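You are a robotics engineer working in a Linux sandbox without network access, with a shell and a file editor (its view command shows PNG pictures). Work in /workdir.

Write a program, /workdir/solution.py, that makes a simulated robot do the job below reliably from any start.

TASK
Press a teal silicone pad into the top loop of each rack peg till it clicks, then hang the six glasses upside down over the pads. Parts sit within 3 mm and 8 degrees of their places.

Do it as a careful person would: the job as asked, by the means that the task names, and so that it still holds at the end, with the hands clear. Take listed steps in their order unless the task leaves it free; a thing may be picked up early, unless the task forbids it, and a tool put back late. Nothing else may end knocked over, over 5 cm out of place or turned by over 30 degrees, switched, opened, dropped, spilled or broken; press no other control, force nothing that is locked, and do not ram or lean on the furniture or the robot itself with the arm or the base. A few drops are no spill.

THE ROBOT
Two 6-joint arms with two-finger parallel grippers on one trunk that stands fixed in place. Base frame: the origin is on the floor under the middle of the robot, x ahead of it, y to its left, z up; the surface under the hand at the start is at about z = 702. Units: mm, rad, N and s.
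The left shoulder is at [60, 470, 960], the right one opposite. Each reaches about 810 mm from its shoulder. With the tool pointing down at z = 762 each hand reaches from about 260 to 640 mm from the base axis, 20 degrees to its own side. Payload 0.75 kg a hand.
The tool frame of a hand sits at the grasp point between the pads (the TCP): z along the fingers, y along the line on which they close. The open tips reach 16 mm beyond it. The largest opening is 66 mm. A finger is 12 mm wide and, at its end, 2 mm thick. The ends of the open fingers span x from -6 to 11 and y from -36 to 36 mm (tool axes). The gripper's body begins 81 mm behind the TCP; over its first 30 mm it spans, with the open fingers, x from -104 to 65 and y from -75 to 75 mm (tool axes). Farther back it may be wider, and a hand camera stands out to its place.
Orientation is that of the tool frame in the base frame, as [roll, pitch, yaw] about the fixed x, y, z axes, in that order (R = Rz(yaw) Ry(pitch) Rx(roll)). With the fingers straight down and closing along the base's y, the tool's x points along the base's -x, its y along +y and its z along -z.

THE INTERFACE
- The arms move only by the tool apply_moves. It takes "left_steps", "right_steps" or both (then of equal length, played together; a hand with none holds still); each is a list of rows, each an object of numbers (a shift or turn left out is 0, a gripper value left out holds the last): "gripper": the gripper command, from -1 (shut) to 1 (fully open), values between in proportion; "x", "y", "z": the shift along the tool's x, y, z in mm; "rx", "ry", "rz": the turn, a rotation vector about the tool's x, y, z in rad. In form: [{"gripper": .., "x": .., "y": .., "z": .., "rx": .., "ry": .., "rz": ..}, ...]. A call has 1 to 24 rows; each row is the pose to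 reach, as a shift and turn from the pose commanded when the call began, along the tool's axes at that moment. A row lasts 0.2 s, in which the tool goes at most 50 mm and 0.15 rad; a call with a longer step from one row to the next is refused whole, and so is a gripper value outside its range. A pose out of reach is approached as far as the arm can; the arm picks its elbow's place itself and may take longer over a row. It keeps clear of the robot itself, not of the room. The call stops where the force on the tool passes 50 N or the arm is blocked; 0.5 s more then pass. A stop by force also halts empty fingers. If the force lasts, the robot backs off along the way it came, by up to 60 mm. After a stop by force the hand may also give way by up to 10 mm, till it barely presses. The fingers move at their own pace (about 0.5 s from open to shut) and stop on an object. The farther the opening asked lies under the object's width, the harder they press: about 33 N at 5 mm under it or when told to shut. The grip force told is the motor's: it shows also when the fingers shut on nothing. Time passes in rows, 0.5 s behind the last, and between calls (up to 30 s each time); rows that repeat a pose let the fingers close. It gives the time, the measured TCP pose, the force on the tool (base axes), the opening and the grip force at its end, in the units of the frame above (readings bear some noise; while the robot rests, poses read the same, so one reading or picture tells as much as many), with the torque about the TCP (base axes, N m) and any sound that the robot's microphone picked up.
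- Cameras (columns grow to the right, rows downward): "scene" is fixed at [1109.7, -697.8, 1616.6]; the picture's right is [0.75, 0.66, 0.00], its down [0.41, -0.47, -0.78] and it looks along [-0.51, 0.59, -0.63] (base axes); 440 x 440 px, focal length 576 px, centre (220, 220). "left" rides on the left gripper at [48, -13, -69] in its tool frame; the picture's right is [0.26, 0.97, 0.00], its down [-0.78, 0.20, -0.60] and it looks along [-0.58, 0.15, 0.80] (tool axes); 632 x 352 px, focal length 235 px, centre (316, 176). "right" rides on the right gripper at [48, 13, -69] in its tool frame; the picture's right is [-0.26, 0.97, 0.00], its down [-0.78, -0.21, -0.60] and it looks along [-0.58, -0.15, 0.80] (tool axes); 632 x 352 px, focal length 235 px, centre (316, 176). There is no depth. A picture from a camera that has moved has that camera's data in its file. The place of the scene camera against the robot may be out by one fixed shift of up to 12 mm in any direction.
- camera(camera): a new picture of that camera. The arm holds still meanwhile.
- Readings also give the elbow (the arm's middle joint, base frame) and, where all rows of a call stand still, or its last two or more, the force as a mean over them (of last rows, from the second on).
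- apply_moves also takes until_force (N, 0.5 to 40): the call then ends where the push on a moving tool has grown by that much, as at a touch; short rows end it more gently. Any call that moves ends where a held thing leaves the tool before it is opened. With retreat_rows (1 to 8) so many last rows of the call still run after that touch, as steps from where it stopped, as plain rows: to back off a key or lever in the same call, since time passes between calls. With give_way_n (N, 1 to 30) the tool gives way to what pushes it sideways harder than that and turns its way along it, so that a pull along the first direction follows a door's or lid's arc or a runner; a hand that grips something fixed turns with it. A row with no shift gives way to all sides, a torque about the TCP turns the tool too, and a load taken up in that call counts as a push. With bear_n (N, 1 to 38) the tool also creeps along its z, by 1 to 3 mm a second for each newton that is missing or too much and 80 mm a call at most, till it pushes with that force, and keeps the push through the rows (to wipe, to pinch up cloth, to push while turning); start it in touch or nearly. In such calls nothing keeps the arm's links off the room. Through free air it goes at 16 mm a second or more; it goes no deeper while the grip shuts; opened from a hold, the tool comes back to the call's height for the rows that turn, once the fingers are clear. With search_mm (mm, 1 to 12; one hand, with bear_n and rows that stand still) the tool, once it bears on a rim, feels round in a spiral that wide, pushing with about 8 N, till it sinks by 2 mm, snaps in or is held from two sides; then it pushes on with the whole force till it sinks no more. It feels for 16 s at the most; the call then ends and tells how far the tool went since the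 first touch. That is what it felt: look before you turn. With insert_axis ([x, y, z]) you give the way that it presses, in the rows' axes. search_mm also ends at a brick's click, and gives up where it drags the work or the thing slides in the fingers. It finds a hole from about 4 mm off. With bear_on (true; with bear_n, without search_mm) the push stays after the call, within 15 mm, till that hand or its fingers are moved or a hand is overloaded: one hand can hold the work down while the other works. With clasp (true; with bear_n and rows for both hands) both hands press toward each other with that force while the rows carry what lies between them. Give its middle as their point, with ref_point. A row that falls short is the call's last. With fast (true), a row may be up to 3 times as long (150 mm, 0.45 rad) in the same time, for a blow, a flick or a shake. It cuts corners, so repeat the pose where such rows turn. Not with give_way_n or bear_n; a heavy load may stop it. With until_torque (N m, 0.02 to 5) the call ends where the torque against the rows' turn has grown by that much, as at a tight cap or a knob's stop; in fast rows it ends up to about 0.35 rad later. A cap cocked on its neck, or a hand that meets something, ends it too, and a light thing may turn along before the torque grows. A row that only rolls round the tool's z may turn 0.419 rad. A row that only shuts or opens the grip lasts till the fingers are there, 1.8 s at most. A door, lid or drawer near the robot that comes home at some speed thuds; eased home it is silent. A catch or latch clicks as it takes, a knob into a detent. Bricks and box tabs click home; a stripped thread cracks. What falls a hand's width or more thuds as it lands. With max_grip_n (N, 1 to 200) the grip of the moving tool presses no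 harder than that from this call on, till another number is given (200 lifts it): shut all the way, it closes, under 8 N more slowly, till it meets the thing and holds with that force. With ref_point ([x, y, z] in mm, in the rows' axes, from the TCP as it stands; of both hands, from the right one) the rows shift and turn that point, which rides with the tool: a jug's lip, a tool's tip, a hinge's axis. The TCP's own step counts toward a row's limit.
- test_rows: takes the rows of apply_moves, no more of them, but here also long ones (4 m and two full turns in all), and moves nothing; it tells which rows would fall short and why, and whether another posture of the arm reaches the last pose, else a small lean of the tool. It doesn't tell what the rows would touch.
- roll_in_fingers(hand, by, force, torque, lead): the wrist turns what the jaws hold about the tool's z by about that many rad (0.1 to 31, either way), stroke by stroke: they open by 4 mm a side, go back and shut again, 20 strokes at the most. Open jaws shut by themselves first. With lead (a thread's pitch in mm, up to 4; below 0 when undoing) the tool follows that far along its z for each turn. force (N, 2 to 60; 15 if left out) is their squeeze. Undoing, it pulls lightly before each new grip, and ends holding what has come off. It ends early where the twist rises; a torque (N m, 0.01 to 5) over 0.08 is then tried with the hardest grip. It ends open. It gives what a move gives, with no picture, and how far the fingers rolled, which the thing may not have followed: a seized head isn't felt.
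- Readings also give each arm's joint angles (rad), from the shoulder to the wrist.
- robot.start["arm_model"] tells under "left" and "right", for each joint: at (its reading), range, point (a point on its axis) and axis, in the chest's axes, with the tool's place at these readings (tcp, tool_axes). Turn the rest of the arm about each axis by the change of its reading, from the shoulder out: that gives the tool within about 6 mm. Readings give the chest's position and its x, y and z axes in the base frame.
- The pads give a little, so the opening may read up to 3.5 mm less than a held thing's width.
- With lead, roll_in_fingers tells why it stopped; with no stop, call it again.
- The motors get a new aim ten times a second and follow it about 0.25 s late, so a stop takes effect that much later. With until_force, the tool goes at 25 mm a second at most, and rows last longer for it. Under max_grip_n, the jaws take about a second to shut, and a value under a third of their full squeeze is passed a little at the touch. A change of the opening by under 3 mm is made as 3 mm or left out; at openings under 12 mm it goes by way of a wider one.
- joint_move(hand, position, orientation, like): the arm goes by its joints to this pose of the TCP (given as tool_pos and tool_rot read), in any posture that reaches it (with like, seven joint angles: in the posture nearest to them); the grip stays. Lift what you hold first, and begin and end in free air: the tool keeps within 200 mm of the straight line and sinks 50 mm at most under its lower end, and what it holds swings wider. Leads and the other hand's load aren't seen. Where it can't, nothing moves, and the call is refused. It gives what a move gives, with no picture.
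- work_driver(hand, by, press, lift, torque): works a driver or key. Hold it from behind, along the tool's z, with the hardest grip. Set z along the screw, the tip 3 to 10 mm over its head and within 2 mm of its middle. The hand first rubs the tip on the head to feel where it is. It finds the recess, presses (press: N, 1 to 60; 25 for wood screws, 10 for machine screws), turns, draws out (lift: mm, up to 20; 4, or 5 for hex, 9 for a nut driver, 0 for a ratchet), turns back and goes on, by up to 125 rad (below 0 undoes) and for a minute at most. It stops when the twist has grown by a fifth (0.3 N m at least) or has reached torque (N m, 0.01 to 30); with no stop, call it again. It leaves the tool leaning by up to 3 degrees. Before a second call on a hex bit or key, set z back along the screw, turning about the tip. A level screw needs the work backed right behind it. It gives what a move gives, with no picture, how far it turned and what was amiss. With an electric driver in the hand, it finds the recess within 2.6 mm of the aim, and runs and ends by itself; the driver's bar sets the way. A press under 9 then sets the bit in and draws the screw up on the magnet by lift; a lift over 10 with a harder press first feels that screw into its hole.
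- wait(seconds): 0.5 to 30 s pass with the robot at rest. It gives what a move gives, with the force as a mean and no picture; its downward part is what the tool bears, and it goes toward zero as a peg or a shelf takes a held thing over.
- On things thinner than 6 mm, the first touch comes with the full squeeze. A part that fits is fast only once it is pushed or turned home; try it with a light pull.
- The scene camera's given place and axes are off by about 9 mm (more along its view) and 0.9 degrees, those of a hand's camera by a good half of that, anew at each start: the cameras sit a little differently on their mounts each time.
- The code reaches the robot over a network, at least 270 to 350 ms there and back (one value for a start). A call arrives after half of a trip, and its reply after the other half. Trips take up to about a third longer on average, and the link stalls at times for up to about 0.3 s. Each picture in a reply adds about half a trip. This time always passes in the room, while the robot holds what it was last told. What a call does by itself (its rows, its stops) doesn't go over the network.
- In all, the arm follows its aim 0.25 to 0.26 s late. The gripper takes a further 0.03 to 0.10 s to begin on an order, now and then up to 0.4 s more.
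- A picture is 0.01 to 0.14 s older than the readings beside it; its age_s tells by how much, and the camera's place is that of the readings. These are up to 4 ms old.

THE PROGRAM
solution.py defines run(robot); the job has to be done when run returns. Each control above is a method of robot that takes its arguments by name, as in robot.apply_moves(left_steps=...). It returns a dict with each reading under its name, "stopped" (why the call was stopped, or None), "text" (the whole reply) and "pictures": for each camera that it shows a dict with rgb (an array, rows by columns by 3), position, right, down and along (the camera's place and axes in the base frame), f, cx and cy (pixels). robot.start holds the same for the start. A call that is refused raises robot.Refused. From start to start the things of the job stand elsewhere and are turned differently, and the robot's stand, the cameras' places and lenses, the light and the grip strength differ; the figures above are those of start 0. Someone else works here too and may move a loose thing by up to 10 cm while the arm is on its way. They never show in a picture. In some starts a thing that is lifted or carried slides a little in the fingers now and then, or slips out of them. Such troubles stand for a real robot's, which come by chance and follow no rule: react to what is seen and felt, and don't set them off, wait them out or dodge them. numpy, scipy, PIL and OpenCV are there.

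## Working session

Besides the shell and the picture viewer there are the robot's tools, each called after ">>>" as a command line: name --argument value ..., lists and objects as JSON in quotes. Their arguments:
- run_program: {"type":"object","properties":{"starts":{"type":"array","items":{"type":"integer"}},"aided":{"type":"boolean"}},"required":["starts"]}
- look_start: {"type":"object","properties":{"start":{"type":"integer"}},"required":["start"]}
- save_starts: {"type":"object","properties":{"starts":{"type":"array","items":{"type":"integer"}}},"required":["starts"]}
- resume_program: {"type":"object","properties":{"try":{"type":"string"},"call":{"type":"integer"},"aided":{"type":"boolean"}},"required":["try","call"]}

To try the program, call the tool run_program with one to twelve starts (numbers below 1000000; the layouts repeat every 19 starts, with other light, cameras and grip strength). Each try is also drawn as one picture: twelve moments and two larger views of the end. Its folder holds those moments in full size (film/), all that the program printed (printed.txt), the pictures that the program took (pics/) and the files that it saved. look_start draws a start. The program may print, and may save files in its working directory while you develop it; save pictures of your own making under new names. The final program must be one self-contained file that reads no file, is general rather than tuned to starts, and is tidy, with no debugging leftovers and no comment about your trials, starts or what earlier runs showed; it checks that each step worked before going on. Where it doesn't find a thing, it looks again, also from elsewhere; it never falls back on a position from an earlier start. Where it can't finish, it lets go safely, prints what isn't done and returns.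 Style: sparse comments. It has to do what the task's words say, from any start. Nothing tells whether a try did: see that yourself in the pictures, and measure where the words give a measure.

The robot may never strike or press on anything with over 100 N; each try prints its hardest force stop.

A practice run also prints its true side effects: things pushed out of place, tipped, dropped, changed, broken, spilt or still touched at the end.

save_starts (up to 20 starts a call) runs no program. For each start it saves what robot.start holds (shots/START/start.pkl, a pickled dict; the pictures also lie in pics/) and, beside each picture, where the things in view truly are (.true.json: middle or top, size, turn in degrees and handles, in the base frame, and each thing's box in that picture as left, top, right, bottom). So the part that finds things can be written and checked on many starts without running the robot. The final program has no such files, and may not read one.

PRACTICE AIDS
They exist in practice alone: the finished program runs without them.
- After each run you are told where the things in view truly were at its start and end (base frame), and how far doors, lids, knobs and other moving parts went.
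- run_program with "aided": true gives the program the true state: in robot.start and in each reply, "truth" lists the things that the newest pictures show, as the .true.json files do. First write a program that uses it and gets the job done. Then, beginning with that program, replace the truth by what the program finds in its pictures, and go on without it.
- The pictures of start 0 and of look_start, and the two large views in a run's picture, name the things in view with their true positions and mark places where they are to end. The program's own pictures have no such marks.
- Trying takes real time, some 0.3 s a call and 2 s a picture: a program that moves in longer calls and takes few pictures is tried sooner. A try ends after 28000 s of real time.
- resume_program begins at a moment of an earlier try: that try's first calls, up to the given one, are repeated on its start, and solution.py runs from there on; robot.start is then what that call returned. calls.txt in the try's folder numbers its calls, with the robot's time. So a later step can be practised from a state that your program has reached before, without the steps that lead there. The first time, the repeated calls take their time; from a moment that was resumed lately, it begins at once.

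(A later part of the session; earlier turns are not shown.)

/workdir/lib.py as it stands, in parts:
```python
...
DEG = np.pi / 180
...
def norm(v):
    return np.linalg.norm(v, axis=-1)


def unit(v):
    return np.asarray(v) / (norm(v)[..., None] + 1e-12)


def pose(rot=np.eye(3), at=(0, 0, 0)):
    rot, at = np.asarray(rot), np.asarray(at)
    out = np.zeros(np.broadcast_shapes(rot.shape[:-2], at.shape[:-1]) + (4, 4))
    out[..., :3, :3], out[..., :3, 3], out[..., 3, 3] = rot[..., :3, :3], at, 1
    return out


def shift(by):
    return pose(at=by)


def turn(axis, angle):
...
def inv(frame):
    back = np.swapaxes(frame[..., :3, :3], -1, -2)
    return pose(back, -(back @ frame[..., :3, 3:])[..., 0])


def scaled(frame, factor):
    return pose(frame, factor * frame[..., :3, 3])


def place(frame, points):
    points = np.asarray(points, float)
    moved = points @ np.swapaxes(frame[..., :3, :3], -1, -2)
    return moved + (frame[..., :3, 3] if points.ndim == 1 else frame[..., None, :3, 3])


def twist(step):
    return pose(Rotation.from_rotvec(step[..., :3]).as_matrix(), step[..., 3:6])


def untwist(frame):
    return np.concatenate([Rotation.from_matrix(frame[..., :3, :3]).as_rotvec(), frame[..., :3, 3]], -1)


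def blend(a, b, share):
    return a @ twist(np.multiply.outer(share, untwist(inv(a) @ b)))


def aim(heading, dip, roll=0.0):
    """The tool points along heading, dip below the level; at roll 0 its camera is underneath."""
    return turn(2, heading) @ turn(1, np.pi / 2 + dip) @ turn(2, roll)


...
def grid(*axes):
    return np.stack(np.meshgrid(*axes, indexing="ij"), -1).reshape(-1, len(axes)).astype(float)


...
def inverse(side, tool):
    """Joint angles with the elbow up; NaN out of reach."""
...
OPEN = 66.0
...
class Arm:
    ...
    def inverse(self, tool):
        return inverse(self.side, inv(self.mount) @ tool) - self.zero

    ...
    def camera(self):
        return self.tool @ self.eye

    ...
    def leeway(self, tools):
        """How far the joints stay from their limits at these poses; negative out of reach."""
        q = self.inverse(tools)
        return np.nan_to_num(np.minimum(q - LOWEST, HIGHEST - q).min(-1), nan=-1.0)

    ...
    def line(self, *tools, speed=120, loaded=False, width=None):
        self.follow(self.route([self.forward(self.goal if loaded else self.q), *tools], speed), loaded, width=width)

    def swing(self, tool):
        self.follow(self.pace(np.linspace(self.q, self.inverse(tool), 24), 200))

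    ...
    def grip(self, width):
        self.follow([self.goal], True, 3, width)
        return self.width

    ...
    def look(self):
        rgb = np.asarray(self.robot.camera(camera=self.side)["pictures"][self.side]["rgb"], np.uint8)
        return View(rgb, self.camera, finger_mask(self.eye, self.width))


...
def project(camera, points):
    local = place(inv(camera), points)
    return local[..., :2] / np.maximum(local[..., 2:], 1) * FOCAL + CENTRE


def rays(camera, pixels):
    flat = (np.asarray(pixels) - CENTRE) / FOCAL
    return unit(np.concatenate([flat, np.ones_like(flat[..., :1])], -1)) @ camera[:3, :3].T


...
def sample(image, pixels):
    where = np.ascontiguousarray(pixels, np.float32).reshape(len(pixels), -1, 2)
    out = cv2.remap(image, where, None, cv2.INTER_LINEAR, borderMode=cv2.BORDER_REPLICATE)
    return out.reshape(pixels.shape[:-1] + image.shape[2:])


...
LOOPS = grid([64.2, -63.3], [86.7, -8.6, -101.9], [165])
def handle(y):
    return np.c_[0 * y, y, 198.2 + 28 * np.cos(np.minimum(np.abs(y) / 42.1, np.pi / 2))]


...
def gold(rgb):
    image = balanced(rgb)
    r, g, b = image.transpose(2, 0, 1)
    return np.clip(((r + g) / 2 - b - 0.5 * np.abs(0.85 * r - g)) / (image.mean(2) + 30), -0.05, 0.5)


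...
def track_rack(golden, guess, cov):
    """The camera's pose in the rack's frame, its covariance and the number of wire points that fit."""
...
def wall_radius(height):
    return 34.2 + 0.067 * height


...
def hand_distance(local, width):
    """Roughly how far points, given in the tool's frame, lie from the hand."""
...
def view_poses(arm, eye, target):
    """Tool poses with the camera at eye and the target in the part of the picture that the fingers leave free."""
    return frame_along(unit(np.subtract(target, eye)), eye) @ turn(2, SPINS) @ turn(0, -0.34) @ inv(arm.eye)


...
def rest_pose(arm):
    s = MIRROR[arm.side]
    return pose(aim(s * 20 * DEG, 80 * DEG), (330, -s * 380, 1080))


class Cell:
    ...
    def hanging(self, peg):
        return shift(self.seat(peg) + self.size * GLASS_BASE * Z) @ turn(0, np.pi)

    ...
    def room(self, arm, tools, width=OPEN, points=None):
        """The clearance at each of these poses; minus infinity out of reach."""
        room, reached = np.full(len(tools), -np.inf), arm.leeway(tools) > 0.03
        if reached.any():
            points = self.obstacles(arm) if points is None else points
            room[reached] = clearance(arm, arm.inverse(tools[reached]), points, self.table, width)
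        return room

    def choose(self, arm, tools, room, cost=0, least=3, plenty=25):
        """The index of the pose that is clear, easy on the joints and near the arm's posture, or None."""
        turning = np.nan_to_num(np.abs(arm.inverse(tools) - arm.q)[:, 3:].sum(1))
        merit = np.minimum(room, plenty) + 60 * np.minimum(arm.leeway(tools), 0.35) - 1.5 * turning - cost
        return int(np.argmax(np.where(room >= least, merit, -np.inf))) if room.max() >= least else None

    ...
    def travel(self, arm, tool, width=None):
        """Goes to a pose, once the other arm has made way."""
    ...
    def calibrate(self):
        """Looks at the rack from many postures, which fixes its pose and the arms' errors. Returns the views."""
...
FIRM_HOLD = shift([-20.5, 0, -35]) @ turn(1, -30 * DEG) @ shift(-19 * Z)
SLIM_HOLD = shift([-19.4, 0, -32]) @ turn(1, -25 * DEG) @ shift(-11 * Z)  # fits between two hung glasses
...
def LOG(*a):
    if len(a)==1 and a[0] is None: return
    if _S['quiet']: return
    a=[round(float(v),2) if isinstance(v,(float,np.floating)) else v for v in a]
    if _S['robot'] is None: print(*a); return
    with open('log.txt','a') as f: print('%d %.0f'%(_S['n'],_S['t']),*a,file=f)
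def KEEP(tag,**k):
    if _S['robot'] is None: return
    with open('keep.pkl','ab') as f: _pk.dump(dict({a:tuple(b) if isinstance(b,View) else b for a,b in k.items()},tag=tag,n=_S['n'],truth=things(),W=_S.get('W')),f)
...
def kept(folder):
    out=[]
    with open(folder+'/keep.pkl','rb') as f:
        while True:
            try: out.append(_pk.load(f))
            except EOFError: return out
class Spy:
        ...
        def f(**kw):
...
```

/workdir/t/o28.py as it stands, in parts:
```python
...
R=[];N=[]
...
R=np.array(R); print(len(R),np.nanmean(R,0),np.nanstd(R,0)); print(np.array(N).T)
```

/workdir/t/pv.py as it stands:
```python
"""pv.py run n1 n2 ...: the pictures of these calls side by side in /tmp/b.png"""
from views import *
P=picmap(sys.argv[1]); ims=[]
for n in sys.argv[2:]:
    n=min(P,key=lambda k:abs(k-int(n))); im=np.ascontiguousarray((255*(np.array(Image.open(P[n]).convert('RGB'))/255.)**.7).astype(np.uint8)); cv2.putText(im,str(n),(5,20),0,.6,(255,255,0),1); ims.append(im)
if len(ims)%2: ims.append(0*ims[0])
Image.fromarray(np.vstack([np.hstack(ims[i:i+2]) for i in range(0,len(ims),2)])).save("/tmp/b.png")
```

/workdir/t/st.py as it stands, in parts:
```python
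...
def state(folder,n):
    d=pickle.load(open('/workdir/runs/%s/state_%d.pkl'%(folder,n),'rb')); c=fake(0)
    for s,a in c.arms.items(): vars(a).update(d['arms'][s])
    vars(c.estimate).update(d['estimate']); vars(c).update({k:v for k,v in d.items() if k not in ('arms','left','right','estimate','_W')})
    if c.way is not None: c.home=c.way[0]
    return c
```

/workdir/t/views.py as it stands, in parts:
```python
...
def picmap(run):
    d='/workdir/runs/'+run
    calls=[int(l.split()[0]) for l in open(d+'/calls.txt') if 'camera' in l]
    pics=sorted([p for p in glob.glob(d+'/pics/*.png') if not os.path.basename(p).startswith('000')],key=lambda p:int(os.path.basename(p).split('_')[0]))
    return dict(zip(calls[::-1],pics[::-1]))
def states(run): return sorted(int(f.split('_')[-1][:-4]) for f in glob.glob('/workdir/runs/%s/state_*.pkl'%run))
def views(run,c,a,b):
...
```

View /tmp/b.png

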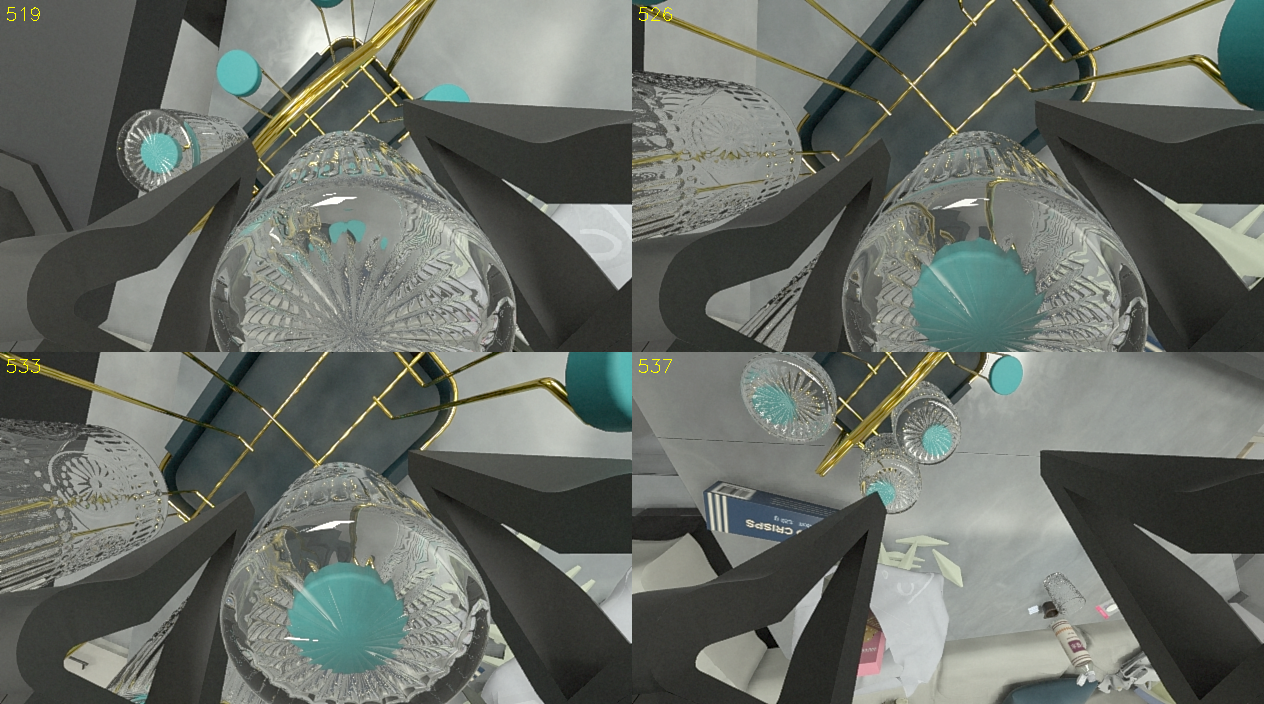

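```bash
cd /workdir && sed -n 45,191p src/d_rack.py; grep -n ' sight ' runs/132_start139/log.txt | awk -F: '{print $2}' | awk '$1>500&&$1<540'; ./L 130_start127 | grep -B12 -m1 FAILED; cat t/views.py
```

```text
def wire_scores(golden, cameras, sigma, wires=WIRES[::2]):
    image = np.clip(golden - 0.03, 0, 0.2)
    image = np.clip(blur(image, sigma) - blur(image, 3 * sigma), -0.1 / sigma, 0.1 / sigma)
    image[[0, -1]] = image[:, [0, -1]] = 0
    return sample(image, project(cameras, wires[:, :3])).sum(1)


def match_wires(golden, camera, reach):
    pixels, normals = across(camera, WIRES[:, :3], WIRES[:, 3:6])
    depth = place(inv(camera), WIRES[:, :3])[:, 2]
    use = (depth > 30) & in_view(pixels) & (norm(np.cross(unit(WIRES[:, :3] - camera[:3, 3]), WIRES[:, 3:6])) > 0.2)
    use[0] |= not use.any()
    pixels, normals = pixels[use], normals[use]
    width = np.hypot(np.minimum(WIRES[use, 6] * FOCAL / np.maximum(depth[use], 30), 12) * 0.9, 0.8)
    steps, taps = np.linspace(-1, 1, 41) * (reach + 0.3 * width)[:, None], np.linspace(-3, 3, 13)
    kernel = (1 - taps ** 2) * np.exp(-taps ** 2 / 2)
    probes = pixels[:, None, None] + (steps[..., None] + width[:, None, None] * taps)[..., None] * normals[:, None, None]
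    along = (normals[:, ::-1] * [1, -1])[:, None, None]
    ridge = np.mean([sample(golden, probes + a * along) @ (kernel - kernel.mean()) for a in (-1.2, 0, 1.2)], 0)
    inner, i = ridge[:, 1:-1], np.arange(len(pixels))
    peaks = (inner >= ridge[:, :-2]) & (inner > ridge[:, 2:]) & (inner > 0.125)
    j = np.argmax(peaks * inner * np.exp(-np.linspace(-1, 1, 39) ** 2), 1) + 1
    found = peaks[i, j - 1]
    off = steps[i, j] + (steps[:, 1] - steps[:, 0]) * peak_offset(ridge[i, j - 1], ridge[i, j], ridge[i, j + 1])
    weighted = normals / np.hypot(1, 0.4 * width)[:, None]
    return WIRES[use, :3][found], (pixels + off[:, None] * normals)[found], weighted[found]


def track_rack(golden, guess, cov):
    """The camera's pose in the rack's frame, its covariance and the number of wire points that fit."""
    def misfit(step, points, seen, normals):
        return ((project(guess @ twist(step), points) - seen) * normals).sum(-1)

    step, prior = np.zeros(6), 0.4 * np.linalg.cholesky(np.linalg.inv(cov)).T
    doubt = FOCAL * np.sqrt(np.trace(cov[:3, :3]) + np.trace(cov[3:, 3:]) / 250 ** 2)
    sigmas = [s for s in (6, 4.5, 3.5, 2.7, 2, 2, 1.5) if s < doubt]
    if sigmas:
        step = search([lambda d, s=s: wire_scores(golden, guess @ twist(d), s) for s in sigmas], cov)
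    for reach in (6, 4, 2.5, 2):
        match = match_wires(golden, guess @ twist(step), reach)
        step = least_squares(lambda d: np.r_[misfit(d, *match), prior @ d], step, loss="cauchy", f_scale=reach / 4,
                             x_scale=np.sqrt(np.diag(cov)), ftol=1e-4).x
    gaps = misfit(step, *match)
    slopes = ((misfit(step + 1e-4 * np.eye(6), *match) - gaps) / 1e-4)[:, np.abs(gaps) < 0.6]
    floor = np.diag([1.0] * 3 + [1e-5] * 3)
    return guess @ twist(step), np.linalg.inv(slopes @ slopes.T / 0.5 ** 2 + floor), slopes.shape[1]


class Estimate:
    """A Kalman filter, fed with sightings of the rack, for its pose and size and for both arms' errors."""

    SLACK = np.diag(np.square([0.002] * 3 + [0.5] * 3))

    def __init__(self, arms):
        self.arms = arms
        self.eyes = {side: arm.eye for side, arm in arms.items()}
        zero = np.array([1, 0.6, 0.6, 3, 3, 3]) * DEG
        mount, eye = [0.007, 0.007, 1e-4, 2, 2, 1.5], [0.0025] * 3 + [0.4] * 3
        self.mean = np.r_[560, 0, 704, 0, 1, np.zeros(36)]
        self.cov = np.diag(np.r_[200, 200, 8, 1, 0.02, np.tile(np.r_[zero, mount, eye], 2)] ** 2)

    @property
    def rack(self):
        return pose(turn(2, self.mean[3]), self.mean[:3])

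    @property
    def table(self):
        return self.mean[2]

    @property
    def size(self):
        return self.mean[4]

    def errors(self, state, side):
        own, shoulder = state[..., 5 + 18 * SIDES.index(side):], shift(SHOULDER[side])
        return own[..., :6], shoulder @ twist(own[..., 6:]) @ inv(shoulder), self.eyes[side] @ twist(own[..., 12:])

    def expected(self, state, side, q):
        zero, mount, eye = self.errors(state, side)
        camera = inv(pose(turn(2, state[..., 3]), state[..., :3])) @ mount @ links(side, q + zero)[2] @ eye
        return scaled(camera, 1 / state[..., 4:5])

    def linearise(self, state, side, q, camera):
        states = state + np.vstack([np.zeros(len(state)), 1e-4 * np.eye(len(state))])
        gaps = untwist(inv(camera) @ self.expected(states, side, q))
        return gaps[0], (gaps[1:] - gaps[0]).T / 1e-4

    def absorb(self, sightings, prior=None):
        mean, cov = prior or (self.mean, self.cov)
        state = self.mean
        for _ in range(3):
            info = np.linalg.inv(cov)
            pull = info @ (mean - state)
            for side, q, camera, noise in sightings:
                gap, slopes = self.linearise(state, side, q, camera)
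                weight = slopes.T @ np.linalg.inv(noise + self.SLACK)
                info, pull = info + weight @ slopes, pull - weight @ gap
            state = state + np.linalg.solve(info, pull)
        self.mean, self.cov = state, np.linalg.inv(info)
        for side, arm in self.arms.items():
            arm.zero, arm.mount, arm.eye = self.errors(state, side)

    def put(self, rack):
        self.mean[[0, 1, 3]] = *rack[:2, 3], heading_of(rack[:3, 0])

    def loosen(self, by):
        """The rack may have slid by about so many millimetres."""
        self.cov = self.cov + np.diag(np.r_[by, by, 0, by / 130, np.zeros(37)] ** 2)

    def sight(self, arm, rgb, least):
        guess = self.expected(self.mean, arm.side, arm.q)
        slopes = self.linearise(self.mean, arm.side, arm.q, guess)[1]
        cov = slopes @ self.cov @ slopes.T + 4 * self.SLACK
        camera, noise, count = track_rack(gold(rgb), guess, cov)
        gap = untwist(inv(guess) @ camera)
        LOG('sight', arm.side, count, gap[:3] / DEG, gap[3:], gap @ np.linalg.solve(cov + noise, gap))
        KEEP('sight', rgb=rgb, guess=guess, camera=camera, count=count, cov=cov)
        if count >= least and gap @ np.linalg.solve(cov + noise, gap) < 40:
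            return arm.side, arm.q, camera, noise
        return None

    def find_rack(self, arm, rgb):
        """Searches for the rack near its last place, or at first wherever gold shows, and starts its estimate afresh."""
        golden, camera = gold(rgb), arm.camera
        middle, span, turns = self.mean, np.arange(-120, 121, 10), self.mean[3] + np.arange(-40, 40, 5) * DEG
        if self.cov[3, 3] > 0.5:
            spots = on_level(camera, np.argwhere(blur(golden, 1) > 0.08)[:, ::-1], self.table + 90)
            spots = spots[norm(spots[:, :2] - [500, 0]) < 450]
            middle, turns = np.median(spots, 0) if len(spots) else middle, np.arange(-90, 270, 6) * DEG
        found, nudges = [], grid([-0.6, 0, 0.6], [-0.6, 0, 0.6], [0], [-0.005, 0, 0.005])
        for some in np.split(turns, 4):
            tried = grid(middle[0] + span, middle[1] + span, [self.table], some)
            for sigma in (6, 4, 3):
                cameras = scaled(inv(pose(turn(2, tried[:, 3]), tried[:, :3])) @ camera, 1 / self.size)
                best = np.argsort(-wire_scores(golden, cameras, sigma, WIRES[WIRES[:, 6] > 1.5]))[:150]
                tried = np.vstack(tried[best, None] + sigma * nudges)
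            found.append(track_rack(golden, cameras[best[0]], np.diag(np.square([0.03] * 3 + [12] * 3))))
        seen, noise, count = max(found, key=lambda f: f[2])
        LOG('find', [f[2] for f in found])
        if count < 85:
            return False
        self.put(camera @ inv(scaled(seen, self.size)))
        self.cov[[0, 1, 3]], self.cov[:, [0, 1, 3]] = 0, 0
        self.loosen(25)
        self.absorb([(arm.side, arm.q, seen, noise)])
        return True
519 1150 sight right 72 [ 0.54  0.13 -0.06] [-0.73  1.83  1.85] 6.06
521 1148 at [-0.21 0.02 -0.21 1.27 0.29 0.69]
522 1150 gripw 62.1
524 1155 taken 62.1
524 1155 stance 1 36.25 1.87 0.73
524 1155 stance 1 25.0 3.18 0.74
524 1155 hang 1
530 1180 held [0.59 -0.17 0.01 1.88 0.72 0.25] 0.58 62.1
534 1190 down [0.99 -0.29 3.96] -1.0 [-0.3 -2.6 6.9]
535 1190 held [0.61 -0.04 0.02 1.74 0.77 0.13] 0.62 62.1
542 1202 drop [0.42 -0.49 -1.07] [1.13 0.29]
546 1209 hung [-11.62 10.81 2.82] [-0.14 0.28] 0.27 off None
546 1209 tilted [13.35 18.13 0.26 -11.25 15.29 0.52] 0.19
548 1216 FAILED a hung glass isn't made out
from st import *
import json,glob,os
from PIL import Image
S0=pickle.load(open('/workdir/shots/0/start.pkl','rb'))
cam=lambda p: pose(np.c_[p['right'],p['down'],p['along']],p['position'])
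def picmap(run):
    d='/workdir/runs/'+run
    calls=[int(l.split()[0]) for l in open(d+'/calls.txt') if 'camera' in l]
    pics=sorted([p for p in glob.glob(d+'/pics/*.png') if not os.path.basename(p).startswith('000')],key=lambda p:int(os.path.basename(p).split('_')[0]))
    return dict(zip(calls[::-1],pics[::-1]))
def states(run): return sorted(int(f.split('_')[-1][:-4]) for f in glob.glob('/workdir/runs/%s/state_*.pkl'%run))
def views(run,c,a,b):
    out=[]
    for n,f in sorted(picmap(run).items()):
        side=f.split('_')[-1][:-4]
        if not a<=n<=b or side=='scene': continue
        j=json.load(open(f[:-3]+'json')); p=S0['pictures'][side]
        tool=pose(Rotation.from_euler("xyz", S0[side + "_tool_rot"]).as_matrix(),S0[side+'_tool_pos'])
        arm=c.arms[side]; q=inverse(side,cam(j)@inv(cam(p))@tool)
        if np.isnan(q).any(): continue
        out.append((n,side,View(np.array(Image.open(f).convert('RGB')),arm.forward(q)@arm.eye,finger_mask(arm.eye,66))))
    return out
```

```bash
cd /workdir/t && cat st.py | head -30; cat > o77.py <<'EOF'
from views import *
for run,ns in (('132_start139',(519,526,533)),('130_start127',(530,535,546))):
    n0=max(s for s in states(run) if s<ns[0]); c=state(run,n0)
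    V={n:v for n,s,v in views(run,c,ns[0],ns[-1])}; arm=c.right
    for n in ns:
        v=V[n]; guess=scaled(inv(c.rack)@v.camera,1/c.size)
        fits=[track_rack(gold(v.rgb),g,np.diag(np.square([a]*3+[b]*3))) for a,b in ((.02,4),(.05,10),(.1,12)) for g in ([guess]+([prev,blend(prev,guess,.5)] if n==ns[-1] else []))]
        cam_,_,count=max(fits,key=lambda f:f[2]); prev=cam_
        tool=scaled(cam_,c.size)@inv(arm.eye); rack=v.camera@inv(scaled(cam_,c.size))
        print(run,n,count,'rack moved',untwist(inv(c.rack)@rack)*[57,57,57,1,1,1],'tool in rack',tool[:3,3],'size',c.size)
        H=place(inv(tool),c.size*handle(np.arange(-60,61,10)))
        if n!=ns[0]: print(H.round(0).astype(int).tolist(), hand_distance(H,66).round(0)); print('eye',arm.eye[:3,3])
EOF
python o77.py
```

```text
import sys; sys.path.insert(0,'/workdir'); sys.path.insert(0,'/workdir/t')
from o14 import *
def state(folder,n):
    d=pickle.load(open('/workdir/runs/%s/state_%d.pkl'%(folder,n),'rb')); c=fake(0)
    for s,a in c.arms.items(): vars(a).update(d['arms'][s])
    vars(c.estimate).update(d['estimate']); vars(c).update({k:v for k,v in d.items() if k not in ('arms','left','right','estimate','_W')})
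    if c.way is not None: c.home=c.way[0]
    return c
132_start139 519 77 rack moved [-0.6  -0.25 -0.11  0.27 -1.29  2.06] tool in rack [ 34.98   4.51 273.02] size 0.9950427856499193
132_start139 526 71 rack moved [ 0.14 -0.2  -0.37 -0.69  0.32  0.42] tool in rack [ 36.84  10.33 144.89] size 0.9950427856499193
[[21, -79, -53], [29, -70, -57], [35, -61, -60], [42, -53, -62], [48, -44, -63], [53, -35, -63], [58, -27, -62], [62, -18, -59], [66, -9, -55], [69, -1, -49], [71, 8, -43], [73, 17, -35], [75, 25, -27]] [16.  7. 12. 18. 20. 11.  6.  9. 13. 19. 25. 33. 41.]
eye [ 46.57   7.24 -71.54]
132_start139 533 65 rack moved [  0.84   4.98   8.95 -16.93 -10.06  46.84] tool in rack [ 42.44   6.5  150.95] size 0.9950427856499193
[[18, -78, -48], [25, -69, -52], [32, -61, -56], [39, -52, -59], [45, -44, -60], [51, -35, -60], [56, -27, -59], [61, -18, -56], [65, -10, -52], [68, -2, -47], [72, 7, -40], [75, 15, -33], [77, 23, -25]] [15.  6. 10. 16. 20. 11.  9. 12. 16. 21. 28. 35. 43.]
eye [ 46.57   7.24 -71.54]
130_start127 530 69 rack moved [ 0.04 -0.32 -0.36  1.67  0.59 -2.62] tool in rack [ 37.66   8.47 270.71] size 0.9757632701970582
130_start127 535 71 rack moved [ 0.1  -0.05 -0.41 -0.02  0.74 -0.28] tool in rack [ 37.63  11.44 147.19] size 0.9757632701970582
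[[16, -78, -50], [24, -70, -53], [32, -62, -54], [39, -54, -55], [46, -46, -56], [52, -38, -55], [57, -31, -52], [62, -23, -48], [66, -15, -43], [69, -7, -37], [72, 1, -30], [74, 8, -22], [76, 16, -14]] [15.  7. 10. 17. 22. 14. 16. 20. 25. 31. 38. 46. 54.]
eye [ 48.34  15.1  -66.07]
130_start127 546 67 rack moved [  2.37   4.44  14.36 -23.21  -8.4   44.23] tool in rack [ 47.42   6.24 149.  ] size 0.9757632701970582
[[12, -80, -47], [20, -73, -51], [28, -65, -54], [35, -58, -56], [42, -50, -58], [49, -43, -58], [55, -35, -56], [61, -28, -53], [66, -20, -49], [71, -13, -43], [75, -5, -37], [79, 2, -29], [82, 9, -21]] [17. 10.  6. 13. 20. 19. 12. 15. 19. 25. 31. 39. 47.]
eye [ 48.34  15.1  -66.07]
```

```bash
cd /workdir/t && cat > o78.py <<'EOF'
from views import *
run='132_start139'; c=state(run,max(s for s in states(run) if s<519)); arm=c.right
V={n:v for n,s,v in views(run,c,490,540)}
for px in ((100,195),(60,228),(38,250),(27,275),(30,310),(35,345)):
    r=rays(arm.eye,np.array(px,float)); e=arm.eye[:3,3]
    # plane x=7.8+0.203*(16-z)
    n=np.array([1,0,.203]); s=(7.8+.203*16-n@e)/(n@r); print(px,(e+s*r).round(1))
print(sorted(V))
EOF
python o78.py; cd ..; python t/pv.py 132_start139 497 499 501 503; ls tmp | head -50; ls pics | head
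```

```text
(100, 195) [ 13.4 -77.5 -11.6]
(60, 228) [ 17.4 -69.1 -31.1]
(38, 250) [ 19.2 -63.5 -40. ]
(27, 275) [ 20.8 -54.3 -48.1]
(30, 310) [ 22.5 -41.4 -56.3]
(35, 345) [ 23.5 -32.9 -61.5]
[491, 493, 503, 505, 507, 519, 526, 533, 537, 539]
S.pkl
a.png
b.png
ba1.pkl
ba2.pkl
ba3.pkl
ba4.pkl
c.png
cal.pkl
hung.pkl
lying.pkl
o.txt
p.py
probs.pkl
src_bak1
under.pkl
z0.png
z1.png
z2.png
z3.png
z4.png
```

View /tmp/b.png

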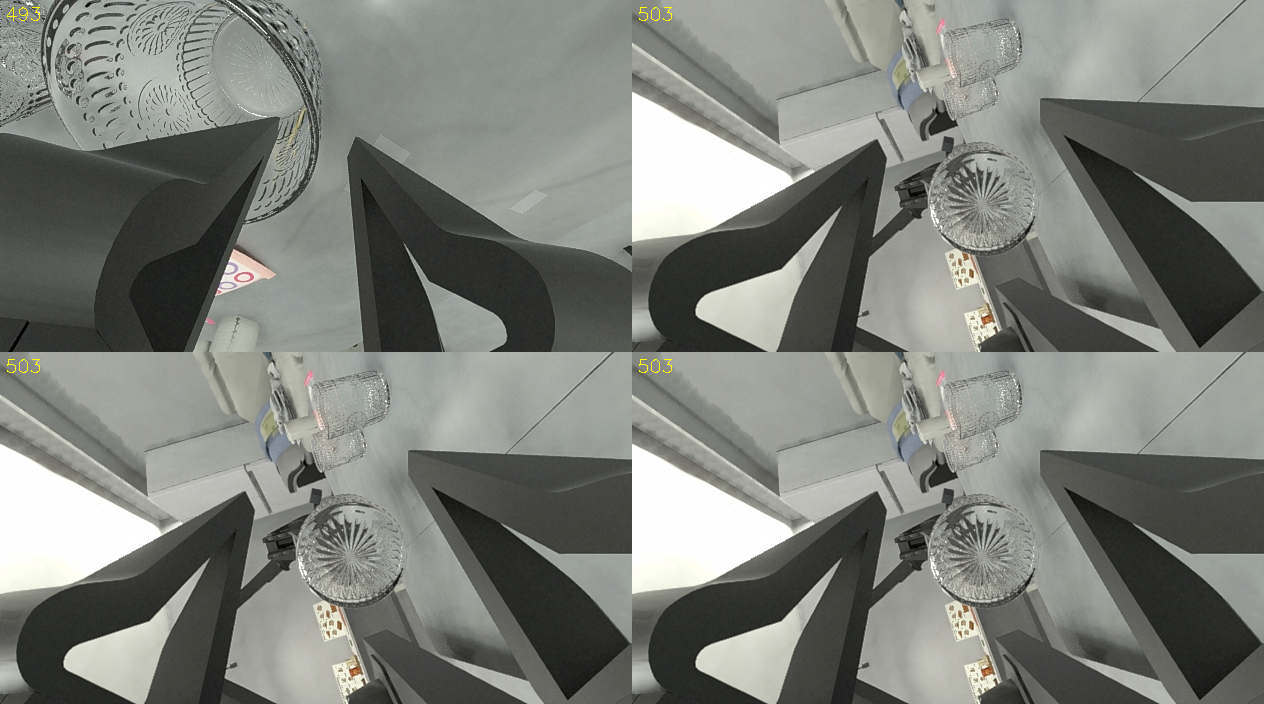

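```bash
cd /workdir/t && cat > o79.py <<'EOF'
from views import *
run='132_start139'; c=state(run,max(s for s in states(run) if s<519)); arm=c.right
P=picmap(run); ns=[n for n in sorted(P) if P[n].endswith('right.png')][:3]; print(ns)
# rectify: rows = angle about the y axis, columns = tan along y
e=arm.eye[:3,3]; ims=[]
A=np.arange(5,75,.25)*DEG; T=np.arange(-2.6,0,.004)
for n in ns:
    a,t=np.meshgrid(A,T,indexing='ij'); pts=e+30*np.dstack([-np.cos(a),t,np.sin(a)])
    im=sample(np.array(Image.open(P[n]).convert('RGB')),project(arm.eye,pts)); im=np.ascontiguousarray((255*(im/255.)**.5).astype(np.uint8))
    ims.append(im)
Image.fromarray(np.vstack(ims)).save('/tmp/b.png'); print(e,ims[0].shape)
EOF
python o79.py
```

```text
[11, 13, 15]
[ 46.57   7.24 -71.54] (280, 650, 3)
```

View /tmp/b.png

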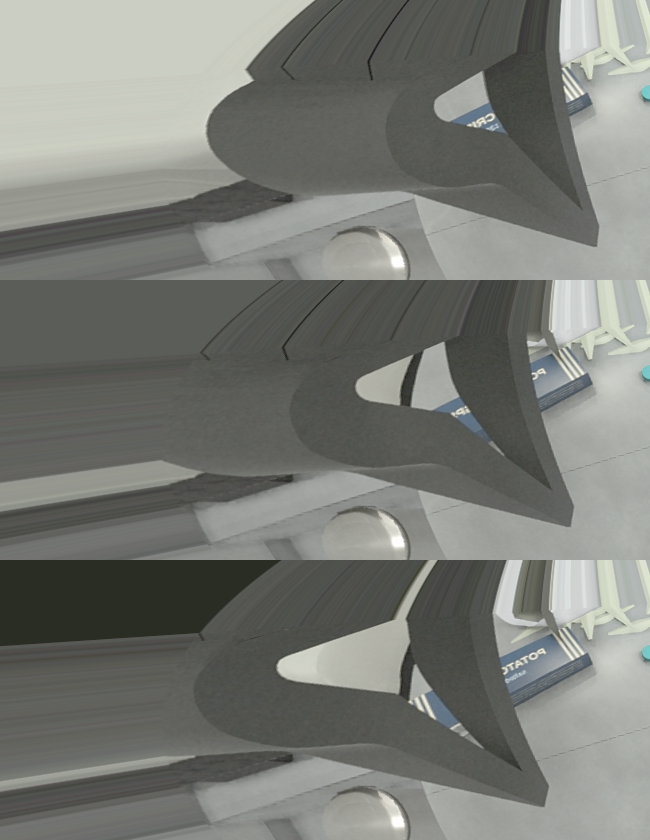

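```bash
cd /workdir && cat > t/e50.py <<'EOF'
def _run(robot):
    cell=Cell(robot); cell.calibrate(); R,Lf=cell.right,cell.left
    cell.travel(Lf,rest_pose(Lf)); cell.at_work=None
    at=np.array([330,60,960.])
    R.swing(pose(aim(70*DEG,0,0),at)); R.grip(OPEN)
    mid=place(R.tool,-45*Z)
    for roll in (0,45,90,135,-45,-90,-135):
        Lf.swing(shift(60*Z)@Lf.tool) if roll else 0
        try: R.swing(pose(aim(70*DEG,0,roll*DEG),at))
        except Failed as e: LOG(e); continue
        tools=view_poses(Lf,mid+165*Z,mid); room=cell.room(Lf,tools); best=cell.choose(Lf,tools,room,least=5)
        LOG(roll,room.max(),best)
        if best is None: continue
        Lf.swing(shift(60*Z)@tools[best]); Lf.line(tools[best]); v=Lf.look()
        KEEP('hand',rgb=v.rgb,camera=inv(R.tool)@v.camera,roll=roll,eye=R.eye)
EOF
python build.py t/e50.py
```

```text
(no output)
```

>>> run_program --starts '[139]' --aided true

```text
start 139: the program crashed; ended at 143 s after 64 calls; force stops 0; side effects: none; picture: runs/133_start139/film.png
truly, at the start (base frame, mm): embossed glass middle [402.0, 429.0, 760.0], turned -114.0 degrees; embossed glass middle [506.0, 563.0, 760.0], turned -70.0 degrees; embossed glass middle [433.0, 274.0, 760.0], turned 77.0 degrees; embossed glass middle [570.0, 280.0, 760.0], turned 38.0 degrees; embossed glass middle [592.0, 422.0, 760.0], turned 63.0 degrees; embossed glass middle [763.0, 236.0, 760.0], turned 87.0 degrees; silicone pad middle [488.0, -210.0, 716.0], turned -108.0 degrees; silicone pad middle [448.0, 93.0, 716.0], turned 14.0 degrees; silicone pad middle [393.0, -197.0, 716.0], turned 87.0 degrees; silicone pad middle [583.0, -144.0, 716.0], turned 146.0 degrees; silicone pad middle [457.0, -8.0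, 716.0], turned 178.0 degrees; silicone pad middle [553.0, -226.0, 716.0], turned -79.0 degrees; glass rack middle [609.0, 81.0, 823.0], turned -80.0 degrees; folded paper middle [635.0, -215.0, 714.0], its own corners [[627.0, -153.0, 721.0], [637.0, -279.0, 709.0], [645.0, -278.0, 709.0], [633.0, -152.0, 721.0]], 100% lying open; drip tray middle [609.0, 81.0, 716.0], turned -80.0 degrees; tea box flap middle [652.0, -366.0, 785.0], turned to 144.7 degrees (shut 0.0, open 160.0)
truly, at the end (base frame, mm): embossed glass middle [402.0, 429.0, 760.0], turned -114.0 degrees; embossed glass middle [506.0, 563.0, 760.0], turned -70.0 degrees; embossed glass middle [433.0, 274.0, 760.0], turned 77.0 degrees; embossed glass middle [570.0, 280.0, 760.0], turned 38.0 degrees; embossed glass middle [592.0, 422.0, 760.0], turned 63.0 degrees; embossed glass middle [763.0, 236.0, 760.0], turned 87.0 degrees; silicone pad middle [488.0, -210.0, 716.0], turned -108.0 degrees; silicone pad middle [448.0, 93.0, 716.0], turned 14.0 degrees; silicone pad middle [393.0, -197.0, 716.0], turned 87.0 degrees; silicone pad middle [583.0, -144.0, 716.0], turned 146.0 degrees; silicone pad middle [457.0, -8.0, 716.0], turned 178.0 degrees; silicone pad middle [553.0, -226.0, 716.0], turned -79.0 degrees; glass rack middle [609.0, 81.0, 823.0], turned -80.0 degrees; drip tray middle [609.0, 81.0, 716.0], turned -80.0 degrees
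truly, parts that move: tea box flap turns from 0 (shut) to 160 (open) degrees: 144.7 at the start, 144.7 to 144.7 on the way, 144.7 at the end
Traceback (most recent call last):
  File "solution.py", line 2203, in run
    def run(robot): _run(Spy(robot))
                    ~~~~^^^^^^^^^^^^
  File "solution.py", line 2261, in _run
    Lf.swing(shift(60*Z)@tools[best]); Lf.line(tools[best]); v=Lf.look()
    ~~~~~~~~^^^^^^^^^^^^^^^^^^^^^^^^^
  File "solution.py", line 255, in swing
    self.follow(self.pace(np.linspace(self.q, self.inverse(tool), 24), 200))
                ~~~~~~~~~^^^^^^^^^^^^^^^^^^^^^^^^^^^^^^^^^^^^^^^^^^^^^^^^^^
  File "solution.py", line 238, in pace
    raise Failed(f"the {self.side} arm can't reach")
<run_path>.Failed: the left arm can't reach
```

```bash
cd /workdir && cat > t/e50.py <<'EOF'
def _run(robot):
    cell=Cell(robot); cell.calibrate(); R,Lf=cell.right,cell.left
    cell.travel(Lf,rest_pose(Lf)); cell.at_work=None
    at=np.array([340,-110,980.])
    for roll in (0,45,90,135,-45,-90,-135):
      with suppress(Failed):
        R.swing(pose(aim(50*DEG,90*DEG,roll*DEG),at)); R.grip(OPEN); mid=place(R.tool,-50*Z)
        tools=view_poses(Lf,mid+175*Y,mid); room=cell.room(Lf,tools); best=cell.choose(Lf,tools,room,least=5)
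        LOG(roll,room.max(),best)
        if best is None: continue
        Lf.swing(shift(50*Y)@tools[best]); Lf.line(tools[best]); v=Lf.look()
        KEEP('hand',rgb=v.rgb,camera=inv(R.tool)@v.camera,roll=roll,eye=R.eye)
        Lf.line(shift(50*Y)@tools[best])
EOF
cd t; python - <<'EOF'
from views import *
c=state('132_start139',states('132_start139')[0]); R,Lf=c.right,c.left
for at,e in (([340,-110,980.],175*Y),([340,-110,950.],175*Y),([340,-110,980.],170*Y+40*Z)):
  for roll in (0,135,-135):
    t=pose(aim(50*DEG,90*DEG,roll*DEG),at); mid=place(t,-50*Z); R.q=R.inverse(t); c.at_work=None
    tools=view_poses(Lf,mid+e,mid); print(R.leeway(t),np.minimum(Lf.leeway(tools),Lf.leeway(shift(50*Y)@tools)).max(),c.room(Lf,tools).max())
EOF
cd ..; python build.py t/e50.py
```

```text
0.8029535426932588 0.8115175609893377 31.958701300668878
0.7043824909935328 0.8115175609893377 29.26287461970452
0.6832285286217772 0.8115175609893377 24.069523828669226
0.8497356939315805 0.7869466312628599 31.958701300668793
0.7047156506629912 0.7869466312628599 29.262874619704633
0.6828953689523187 0.7869466312628599 24.06952382867047
0.8029535426932588 0.8186369860015802 25.685210611330774
0.7043824909935328 0.8186369860015802 23.42215346474927
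0.6832285286217772 0.8186369860015802 21.948337453236476
```

>>> run_program --starts '[139]' --aided true

```text
start 139: the program ran to its end; ended at 223 s after 104 calls; force stops 0; side effects: none; picture: runs/134_start139/film.png
truly, at the start (base frame, mm): embossed glass middle [402.0, 429.0, 760.0], turned -114.0 degrees; embossed glass middle [506.0, 563.0, 760.0], turned -70.0 degrees; embossed glass middle [433.0, 274.0, 760.0], turned 77.0 degrees; embossed glass middle [570.0, 280.0, 760.0], turned 38.0 degrees; embossed glass middle [592.0, 422.0, 760.0], turned 63.0 degrees; embossed glass middle [763.0, 236.0, 760.0], turned 87.0 degrees; silicone pad middle [488.0, -210.0, 716.0], turned -108.0 degrees; silicone pad middle [448.0, 93.0, 716.0], turned 14.0 degrees; silicone pad middle [393.0, -197.0, 716.0], turned 87.0 degrees; silicone pad middle [583.0, -144.0, 716.0], turned 146.0 degrees; silicone pad middle [457.0, -8.0, 716.0], turned 178.0 degrees; silicone pad middle [553.0, -226.0, 716.0], turned -79.0 degrees; glass rack middle [609.0, 81.0, 823.0], turned -80.0 degrees; folded paper middle [635.0, -215.0, 714.0], its own corners [[627.0, -153.0, 721.0], [637.0, -279.0, 709.0], [645.0, -278.0, 709.0], [633.0, -152.0, 721.0]], 100% lying open; drip tray middle [609.0, 81.0, 716.0], turned -80.0 degrees; tea box flap middle [652.0, -366.0, 785.0], turned to 144.7 degrees (shut 0.0, open 160.0)
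truly, at the end (base frame, mm): embossed glass middle [402.0, 429.0, 760.0], turned -114.0 degrees; embossed glass middle [506.0, 563.0, 760.0], turned -70.0 degrees; embossed glass middle [433.0, 274.0, 760.0], turned 77.0 degrees; embossed glass middle [570.0, 280.0, 760.0], turned 38.0 degrees; embossed glass middle [592.0, 422.0, 760.0], turned 63.0 degrees; embossed glass middle [763.0, 236.0, 760.0], turned 87.0 degrees; silicone pad middle [488.0, -210.0, 716.0], turned -108.0 degrees; silicone pad middle [448.0, 93.0, 716.0], turned 14.0 degrees; silicone pad middle [393.0, -197.0, 716.0], turned 87.0 degrees; silicone pad middle [583.0, -144.0, 716.0], turned 146.0 degrees; silicone pad middle [457.0, -8.0, 716.0], turned 178.0 degrees; silicone pad middle [553.0, -226.0, 716.0], turned -79.0 degrees; glass rack middle [609.0, 81.0, 823.0], turned -80.0 degrees; drip tray middle [609.0, 81.0, 716.0], turned -80.0 degrees; folded paper middle [635.0, -215.0, 714.0], its own corners [[627.0, -153.0, 721.0], [637.0, -279.0, 709.0], [645.0, -278.0, 709.0], [633.0, -152.0, 721.0]], 100% lying open; tea box flap middle [652.0, -366.0, 785.0], turned to 144.7 degrees (shut 0.0, open 160.0)
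truly, parts that move: tea box flap turns from 0 (shut) to 160 (open) degrees: 144.7 at the start, 144.7 to 144.7 on the way, 144.7 at the end
```

```bash
cd /workdir/t && cat > o80.py <<'EOF'
from views import *
K={k['roll']:k for k in kept('/workdir/runs/134_start139') if k['tag']=='hand'}
ims=[]
for r,k in K.items():
    print(r,k['camera'][:3,3])
    e=k['camera'][:3,3]; n=unit(e*[1,1,0]); u=np.cross(Z,n)
    a,b=np.meshgrid(np.arange(-130,30,.5),np.arange(-105,105,.5),indexing='ij')
    im=sample(k['rgb'],project(k['camera'],a[...,None]*Z+b[...,None]*u)); im=np.ascontiguousarray((255*(im/255.)**.5).astype(np.uint8)); cv2.putText(im,str(r),(5,20),0,.6,(255,255,0),1); ims.append(im)
ims=ims[:6]
Image.fromarray(np.vstack([np.hstack(ims[i:i+3]) for i in range(0,len(ims),3)])).save("/tmp/b.png")
EOF
python o80.py
```

```text
0 [-135.09  113.74  -50.08]
45 [-15.14 175.33 -54.11]
90 [112.67 133.83 -52.83]
135 [176.14  13.77 -55.26]
-45 [-175.61  -13.39  -53.6 ]
-90 [-113.54 -133.75  -54.78]
-135 [  14.46 -175.8   -54.03]
```

View /tmp/b.png

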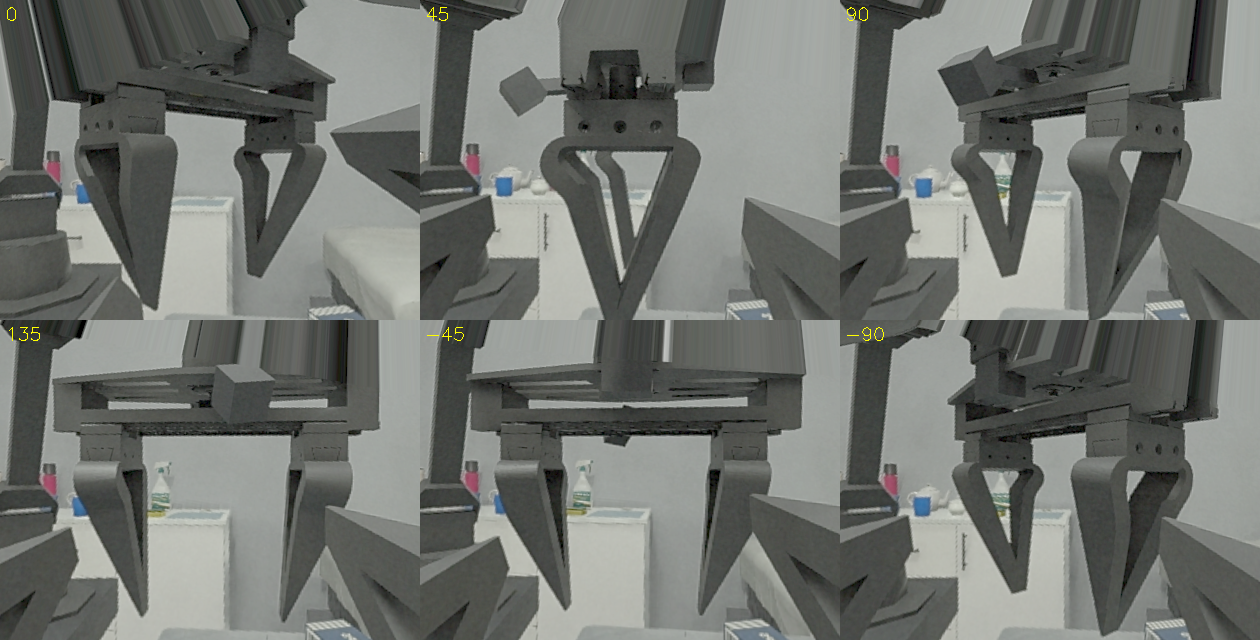

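```bash
cd /workdir/t && cat > o81.py <<'EOF'
from views import *
c=state('132_start139',max(s for s in states('132_start139') if s<519))
def finger_cloud(w):
    P=[]
    for t in np.arange(0,76,1.):
        hi=7.8+.31*t if t<63 else 18.5+np.sqrt(max(81-(t-66)**2,0)); lo=-2-.39*t if t<63 else -18.2-np.sqrt(max(81-(t-66)**2,0))
        yo=min(2+.42*t,26); yi=.101*t
        for s in (-1,1):
            P+=[(x,s*(w/2+yo),16-t) for x in np.linspace(lo,hi,25)]+[(x,s*(w/2+y),16-t) for x in (lo,hi) for y in np.linspace(yi,yo,10)]
    return np.array(P)
F=finger_cloud(66); CAM=grid(np.linspace(40,61,8),np.linspace(2,24,8),np.linspace(-92,-72,8)); CAM=CAM[norm((CAM-[50,0,-82])[:,::2])<12.5]
BODY=grid([-19,19],np.linspace(-75,75,31),[-75,-85,-100])
def gap_glass(P,peg):
    L=place(inv(c.hanging(peg)),P)/c.size; dr=norm(L[:,:2])-wall_radius(np.clip(L[:,2],5,104))+5; dz=5-L[:,2]
    return (np.hypot(np.maximum(dr,0),np.maximum(dz,0))+np.minimum(np.maximum(dr,dz),0)-5).min()
H=c.size*handle(np.arange(-120,121,1.)); T=cKDTree(H); TW=cKDTree(np.vstack([H-d*Z for d in range(0,60,1)]))
if __name__=='__main__':
 for name,hold in (('firm',FIRM_HOLD),('firm slid',FIRM_HOLD@twist(np.array([0,5.1*DEG,0,-1.7,0,-1.4]))),('slim',SLIM_HOLD)):
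  for peg,(a,b) in ((1,(2,0)),(4,(5,3))):
    print(name,peg,'turn: handle, swept, cam, body, nb',a,b)
    for t in np.array([-10,0,10,15,20,25,30,35])*(1 if peg==1 else -1):
        tool=c.hanging(peg)@turn(2,np.pi*(LOOPS[peg,0]>0)+t*DEG)@inv(hold); P=place(tool,F)
        print('  ',t,np.array([T.query(P)[0].min()-5.5,TW.query(P)[0].min()-5.5,TW.query(place(tool,CAM))[0].min()-5.5,TW.query(place(tool,BODY))[0].min()-5.5,gap_glass(P,a),gap_glass(P,b)]).round(1))
EOF
python o81.py; grep -h stance ../runs/132_start128/log.txt | awk '{printf "p%s %s (%s); ",$4,$5,$6}'
```

```text
firm 1 turn: handle, swept, cam, body, nb 2 0
   -10 [15.   6.4 13.3 35.7 -1.7 -0.1]
   0 [21.1 10.6 15.8 44.2 -1.   1. ]
   10 [12.3  5.3 16.6 38.6 -2.1  0.3]
   15 [ 8.7  3.  17.6 34.2 -2.3 -0.2]
   20 [ 5.5  0.8 19.  29.5 -1.3 -0.9]
   25 [ 3.2 -1.  20.7 24.6  0.9 -2.3]
   30 [ 1.8 -2.9 22.8 19.8  4.1 -4.4]
   35 [ 1.3 -5.3 25.2 15.2  8.  -5.7]
firm 4 turn: handle, swept, cam, body, nb 5 3
   10 [14.2  5.5 17.3 34.9 -1.7 -0.1]
   0 [20.3  9.7 15.5 43.3 -1.   1. ]
   -10 [11.5  4.4 14.6 37.7 -2.1  0.3]
   -15 [ 7.8  2.1 13.6 33.4 -2.3 -0.2]
   -20 [ 4.7 -0.1 12.3 28.8 -1.3 -0.9]
   -25 [ 2.4 -1.9 11.5 23.9  0.9 -2.3]
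   -30 [ 1.1 -3.8 11.1 19.2  4.1 -4.4]
   -35 [ 0.6 -5.3 11.3 14.7  8.  -5.7]
firm slid 1 turn: handle, swept, cam, body, nb 2 0
   -10 [14.1  7.7  5.  30.4 -2.  -0.1]
   0 [19.9 13.4  7.6 39.5 -1.1  0.9]
   10 [10.8  7.2  8.6 33.2 -2.1 -0. ]
   15 [ 7.4  4.5  9.7 28.8 -2.  -1.4]
   20 [ 4.8  1.5 11.4 24.  -0.8 -2.5]
   25 [ 3.3 -1.9 13.4 19.1  1.6 -4.1]
   30 [ 2.8 -4.8 15.9 14.3  5.  -6.1]
   35 [ 3.2 -5.4 18.7  9.8  9.  -7.2]
firm slid 4 turn: handle, swept, cam, body, nb 5 3
   10 [13.4  6.8  9.3 29.5 -2.  -0.1]
   0 [19.  12.5  7.3 38.6 -1.1  0.9]
   -10 [ 9.9  6.3  6.3 32.4 -2.1 -0. ]
   -15 [ 6.6  3.6  5.2 28.  -2.  -1.4]
   -20 [ 4.   0.6  4.1 23.2 -0.8 -2.5]
   -25 [ 2.6 -2.8  3.4 18.4  1.6 -4.1]
   -30 [ 2.3 -5.2  3.2 13.8  5.  -6.1]
   -35 [ 2.8 -5.4  3.6  9.4  9.  -7.2]
slim 1 turn: handle, swept, cam, body, nb 2 0
   -10 [12.7  9.1 15.9 36.1  1.5  0.9]
   0 [20.5 14.2 17.5 42.2  0.2  2.1]
   10 [11.7  8.7 18.2 38.9 -1.1  3.3]
   15 [ 7.5  6.3 19.  35.6 -0.3  3. ]
   20 [ 3.9  3.6 20.3 31.7  1.3  2. ]
   25 [ 0.8  0.1 22.  27.7  3.3  0.3]
   30 [-1.6 -3.  24.1 23.6  6.2 -1.9]
   35 [-3.1 -5.3 26.5 19.7  9.6 -3.5]
slim 4 turn: handle, swept, cam, body, nb 5 3
   10 [11.8  8.2 19.4 35.3  1.5  0.9]
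   0 [19.7 13.3 17.5 41.3  0.2  2.1]
   -10 [10.8  7.8 16.9 38.1 -1.1  3.3]
   -15 [ 6.6  5.4 16.4 34.8 -0.3  3. ]
   -20 [ 3.   2.7 15.6 31.   1.3  2. ]
   -25 [-0.1 -0.8 14.9 27.   3.3  0.3]
   -30 [-2.4 -3.8 14.5 23.   6.2 -1.9]
   -35 [-3.9 -5.3 14.6 19.2  9.6 -3.5]
p2 0.0 (11.61); p2 0.0 (15.04); p5 0.0 (10.99); p5 0.0 (14.15); p1 30.0 (1.58); p1 22.5 (2.96); p4 -30.0 (0.83); p4 -21.25 (2.35); p0 27.5 (1.96); p0 22.5 (3.94); p3 -27.5 (1.96); p3 -22.5 (3.89); p2 -21.25 (2.35); p5 21.25 (2.35); p1 17.5 (1.4); p4 -17.5 (1.4); p0 22.5 (3.94); p3 -22.5 (3.89); 
```

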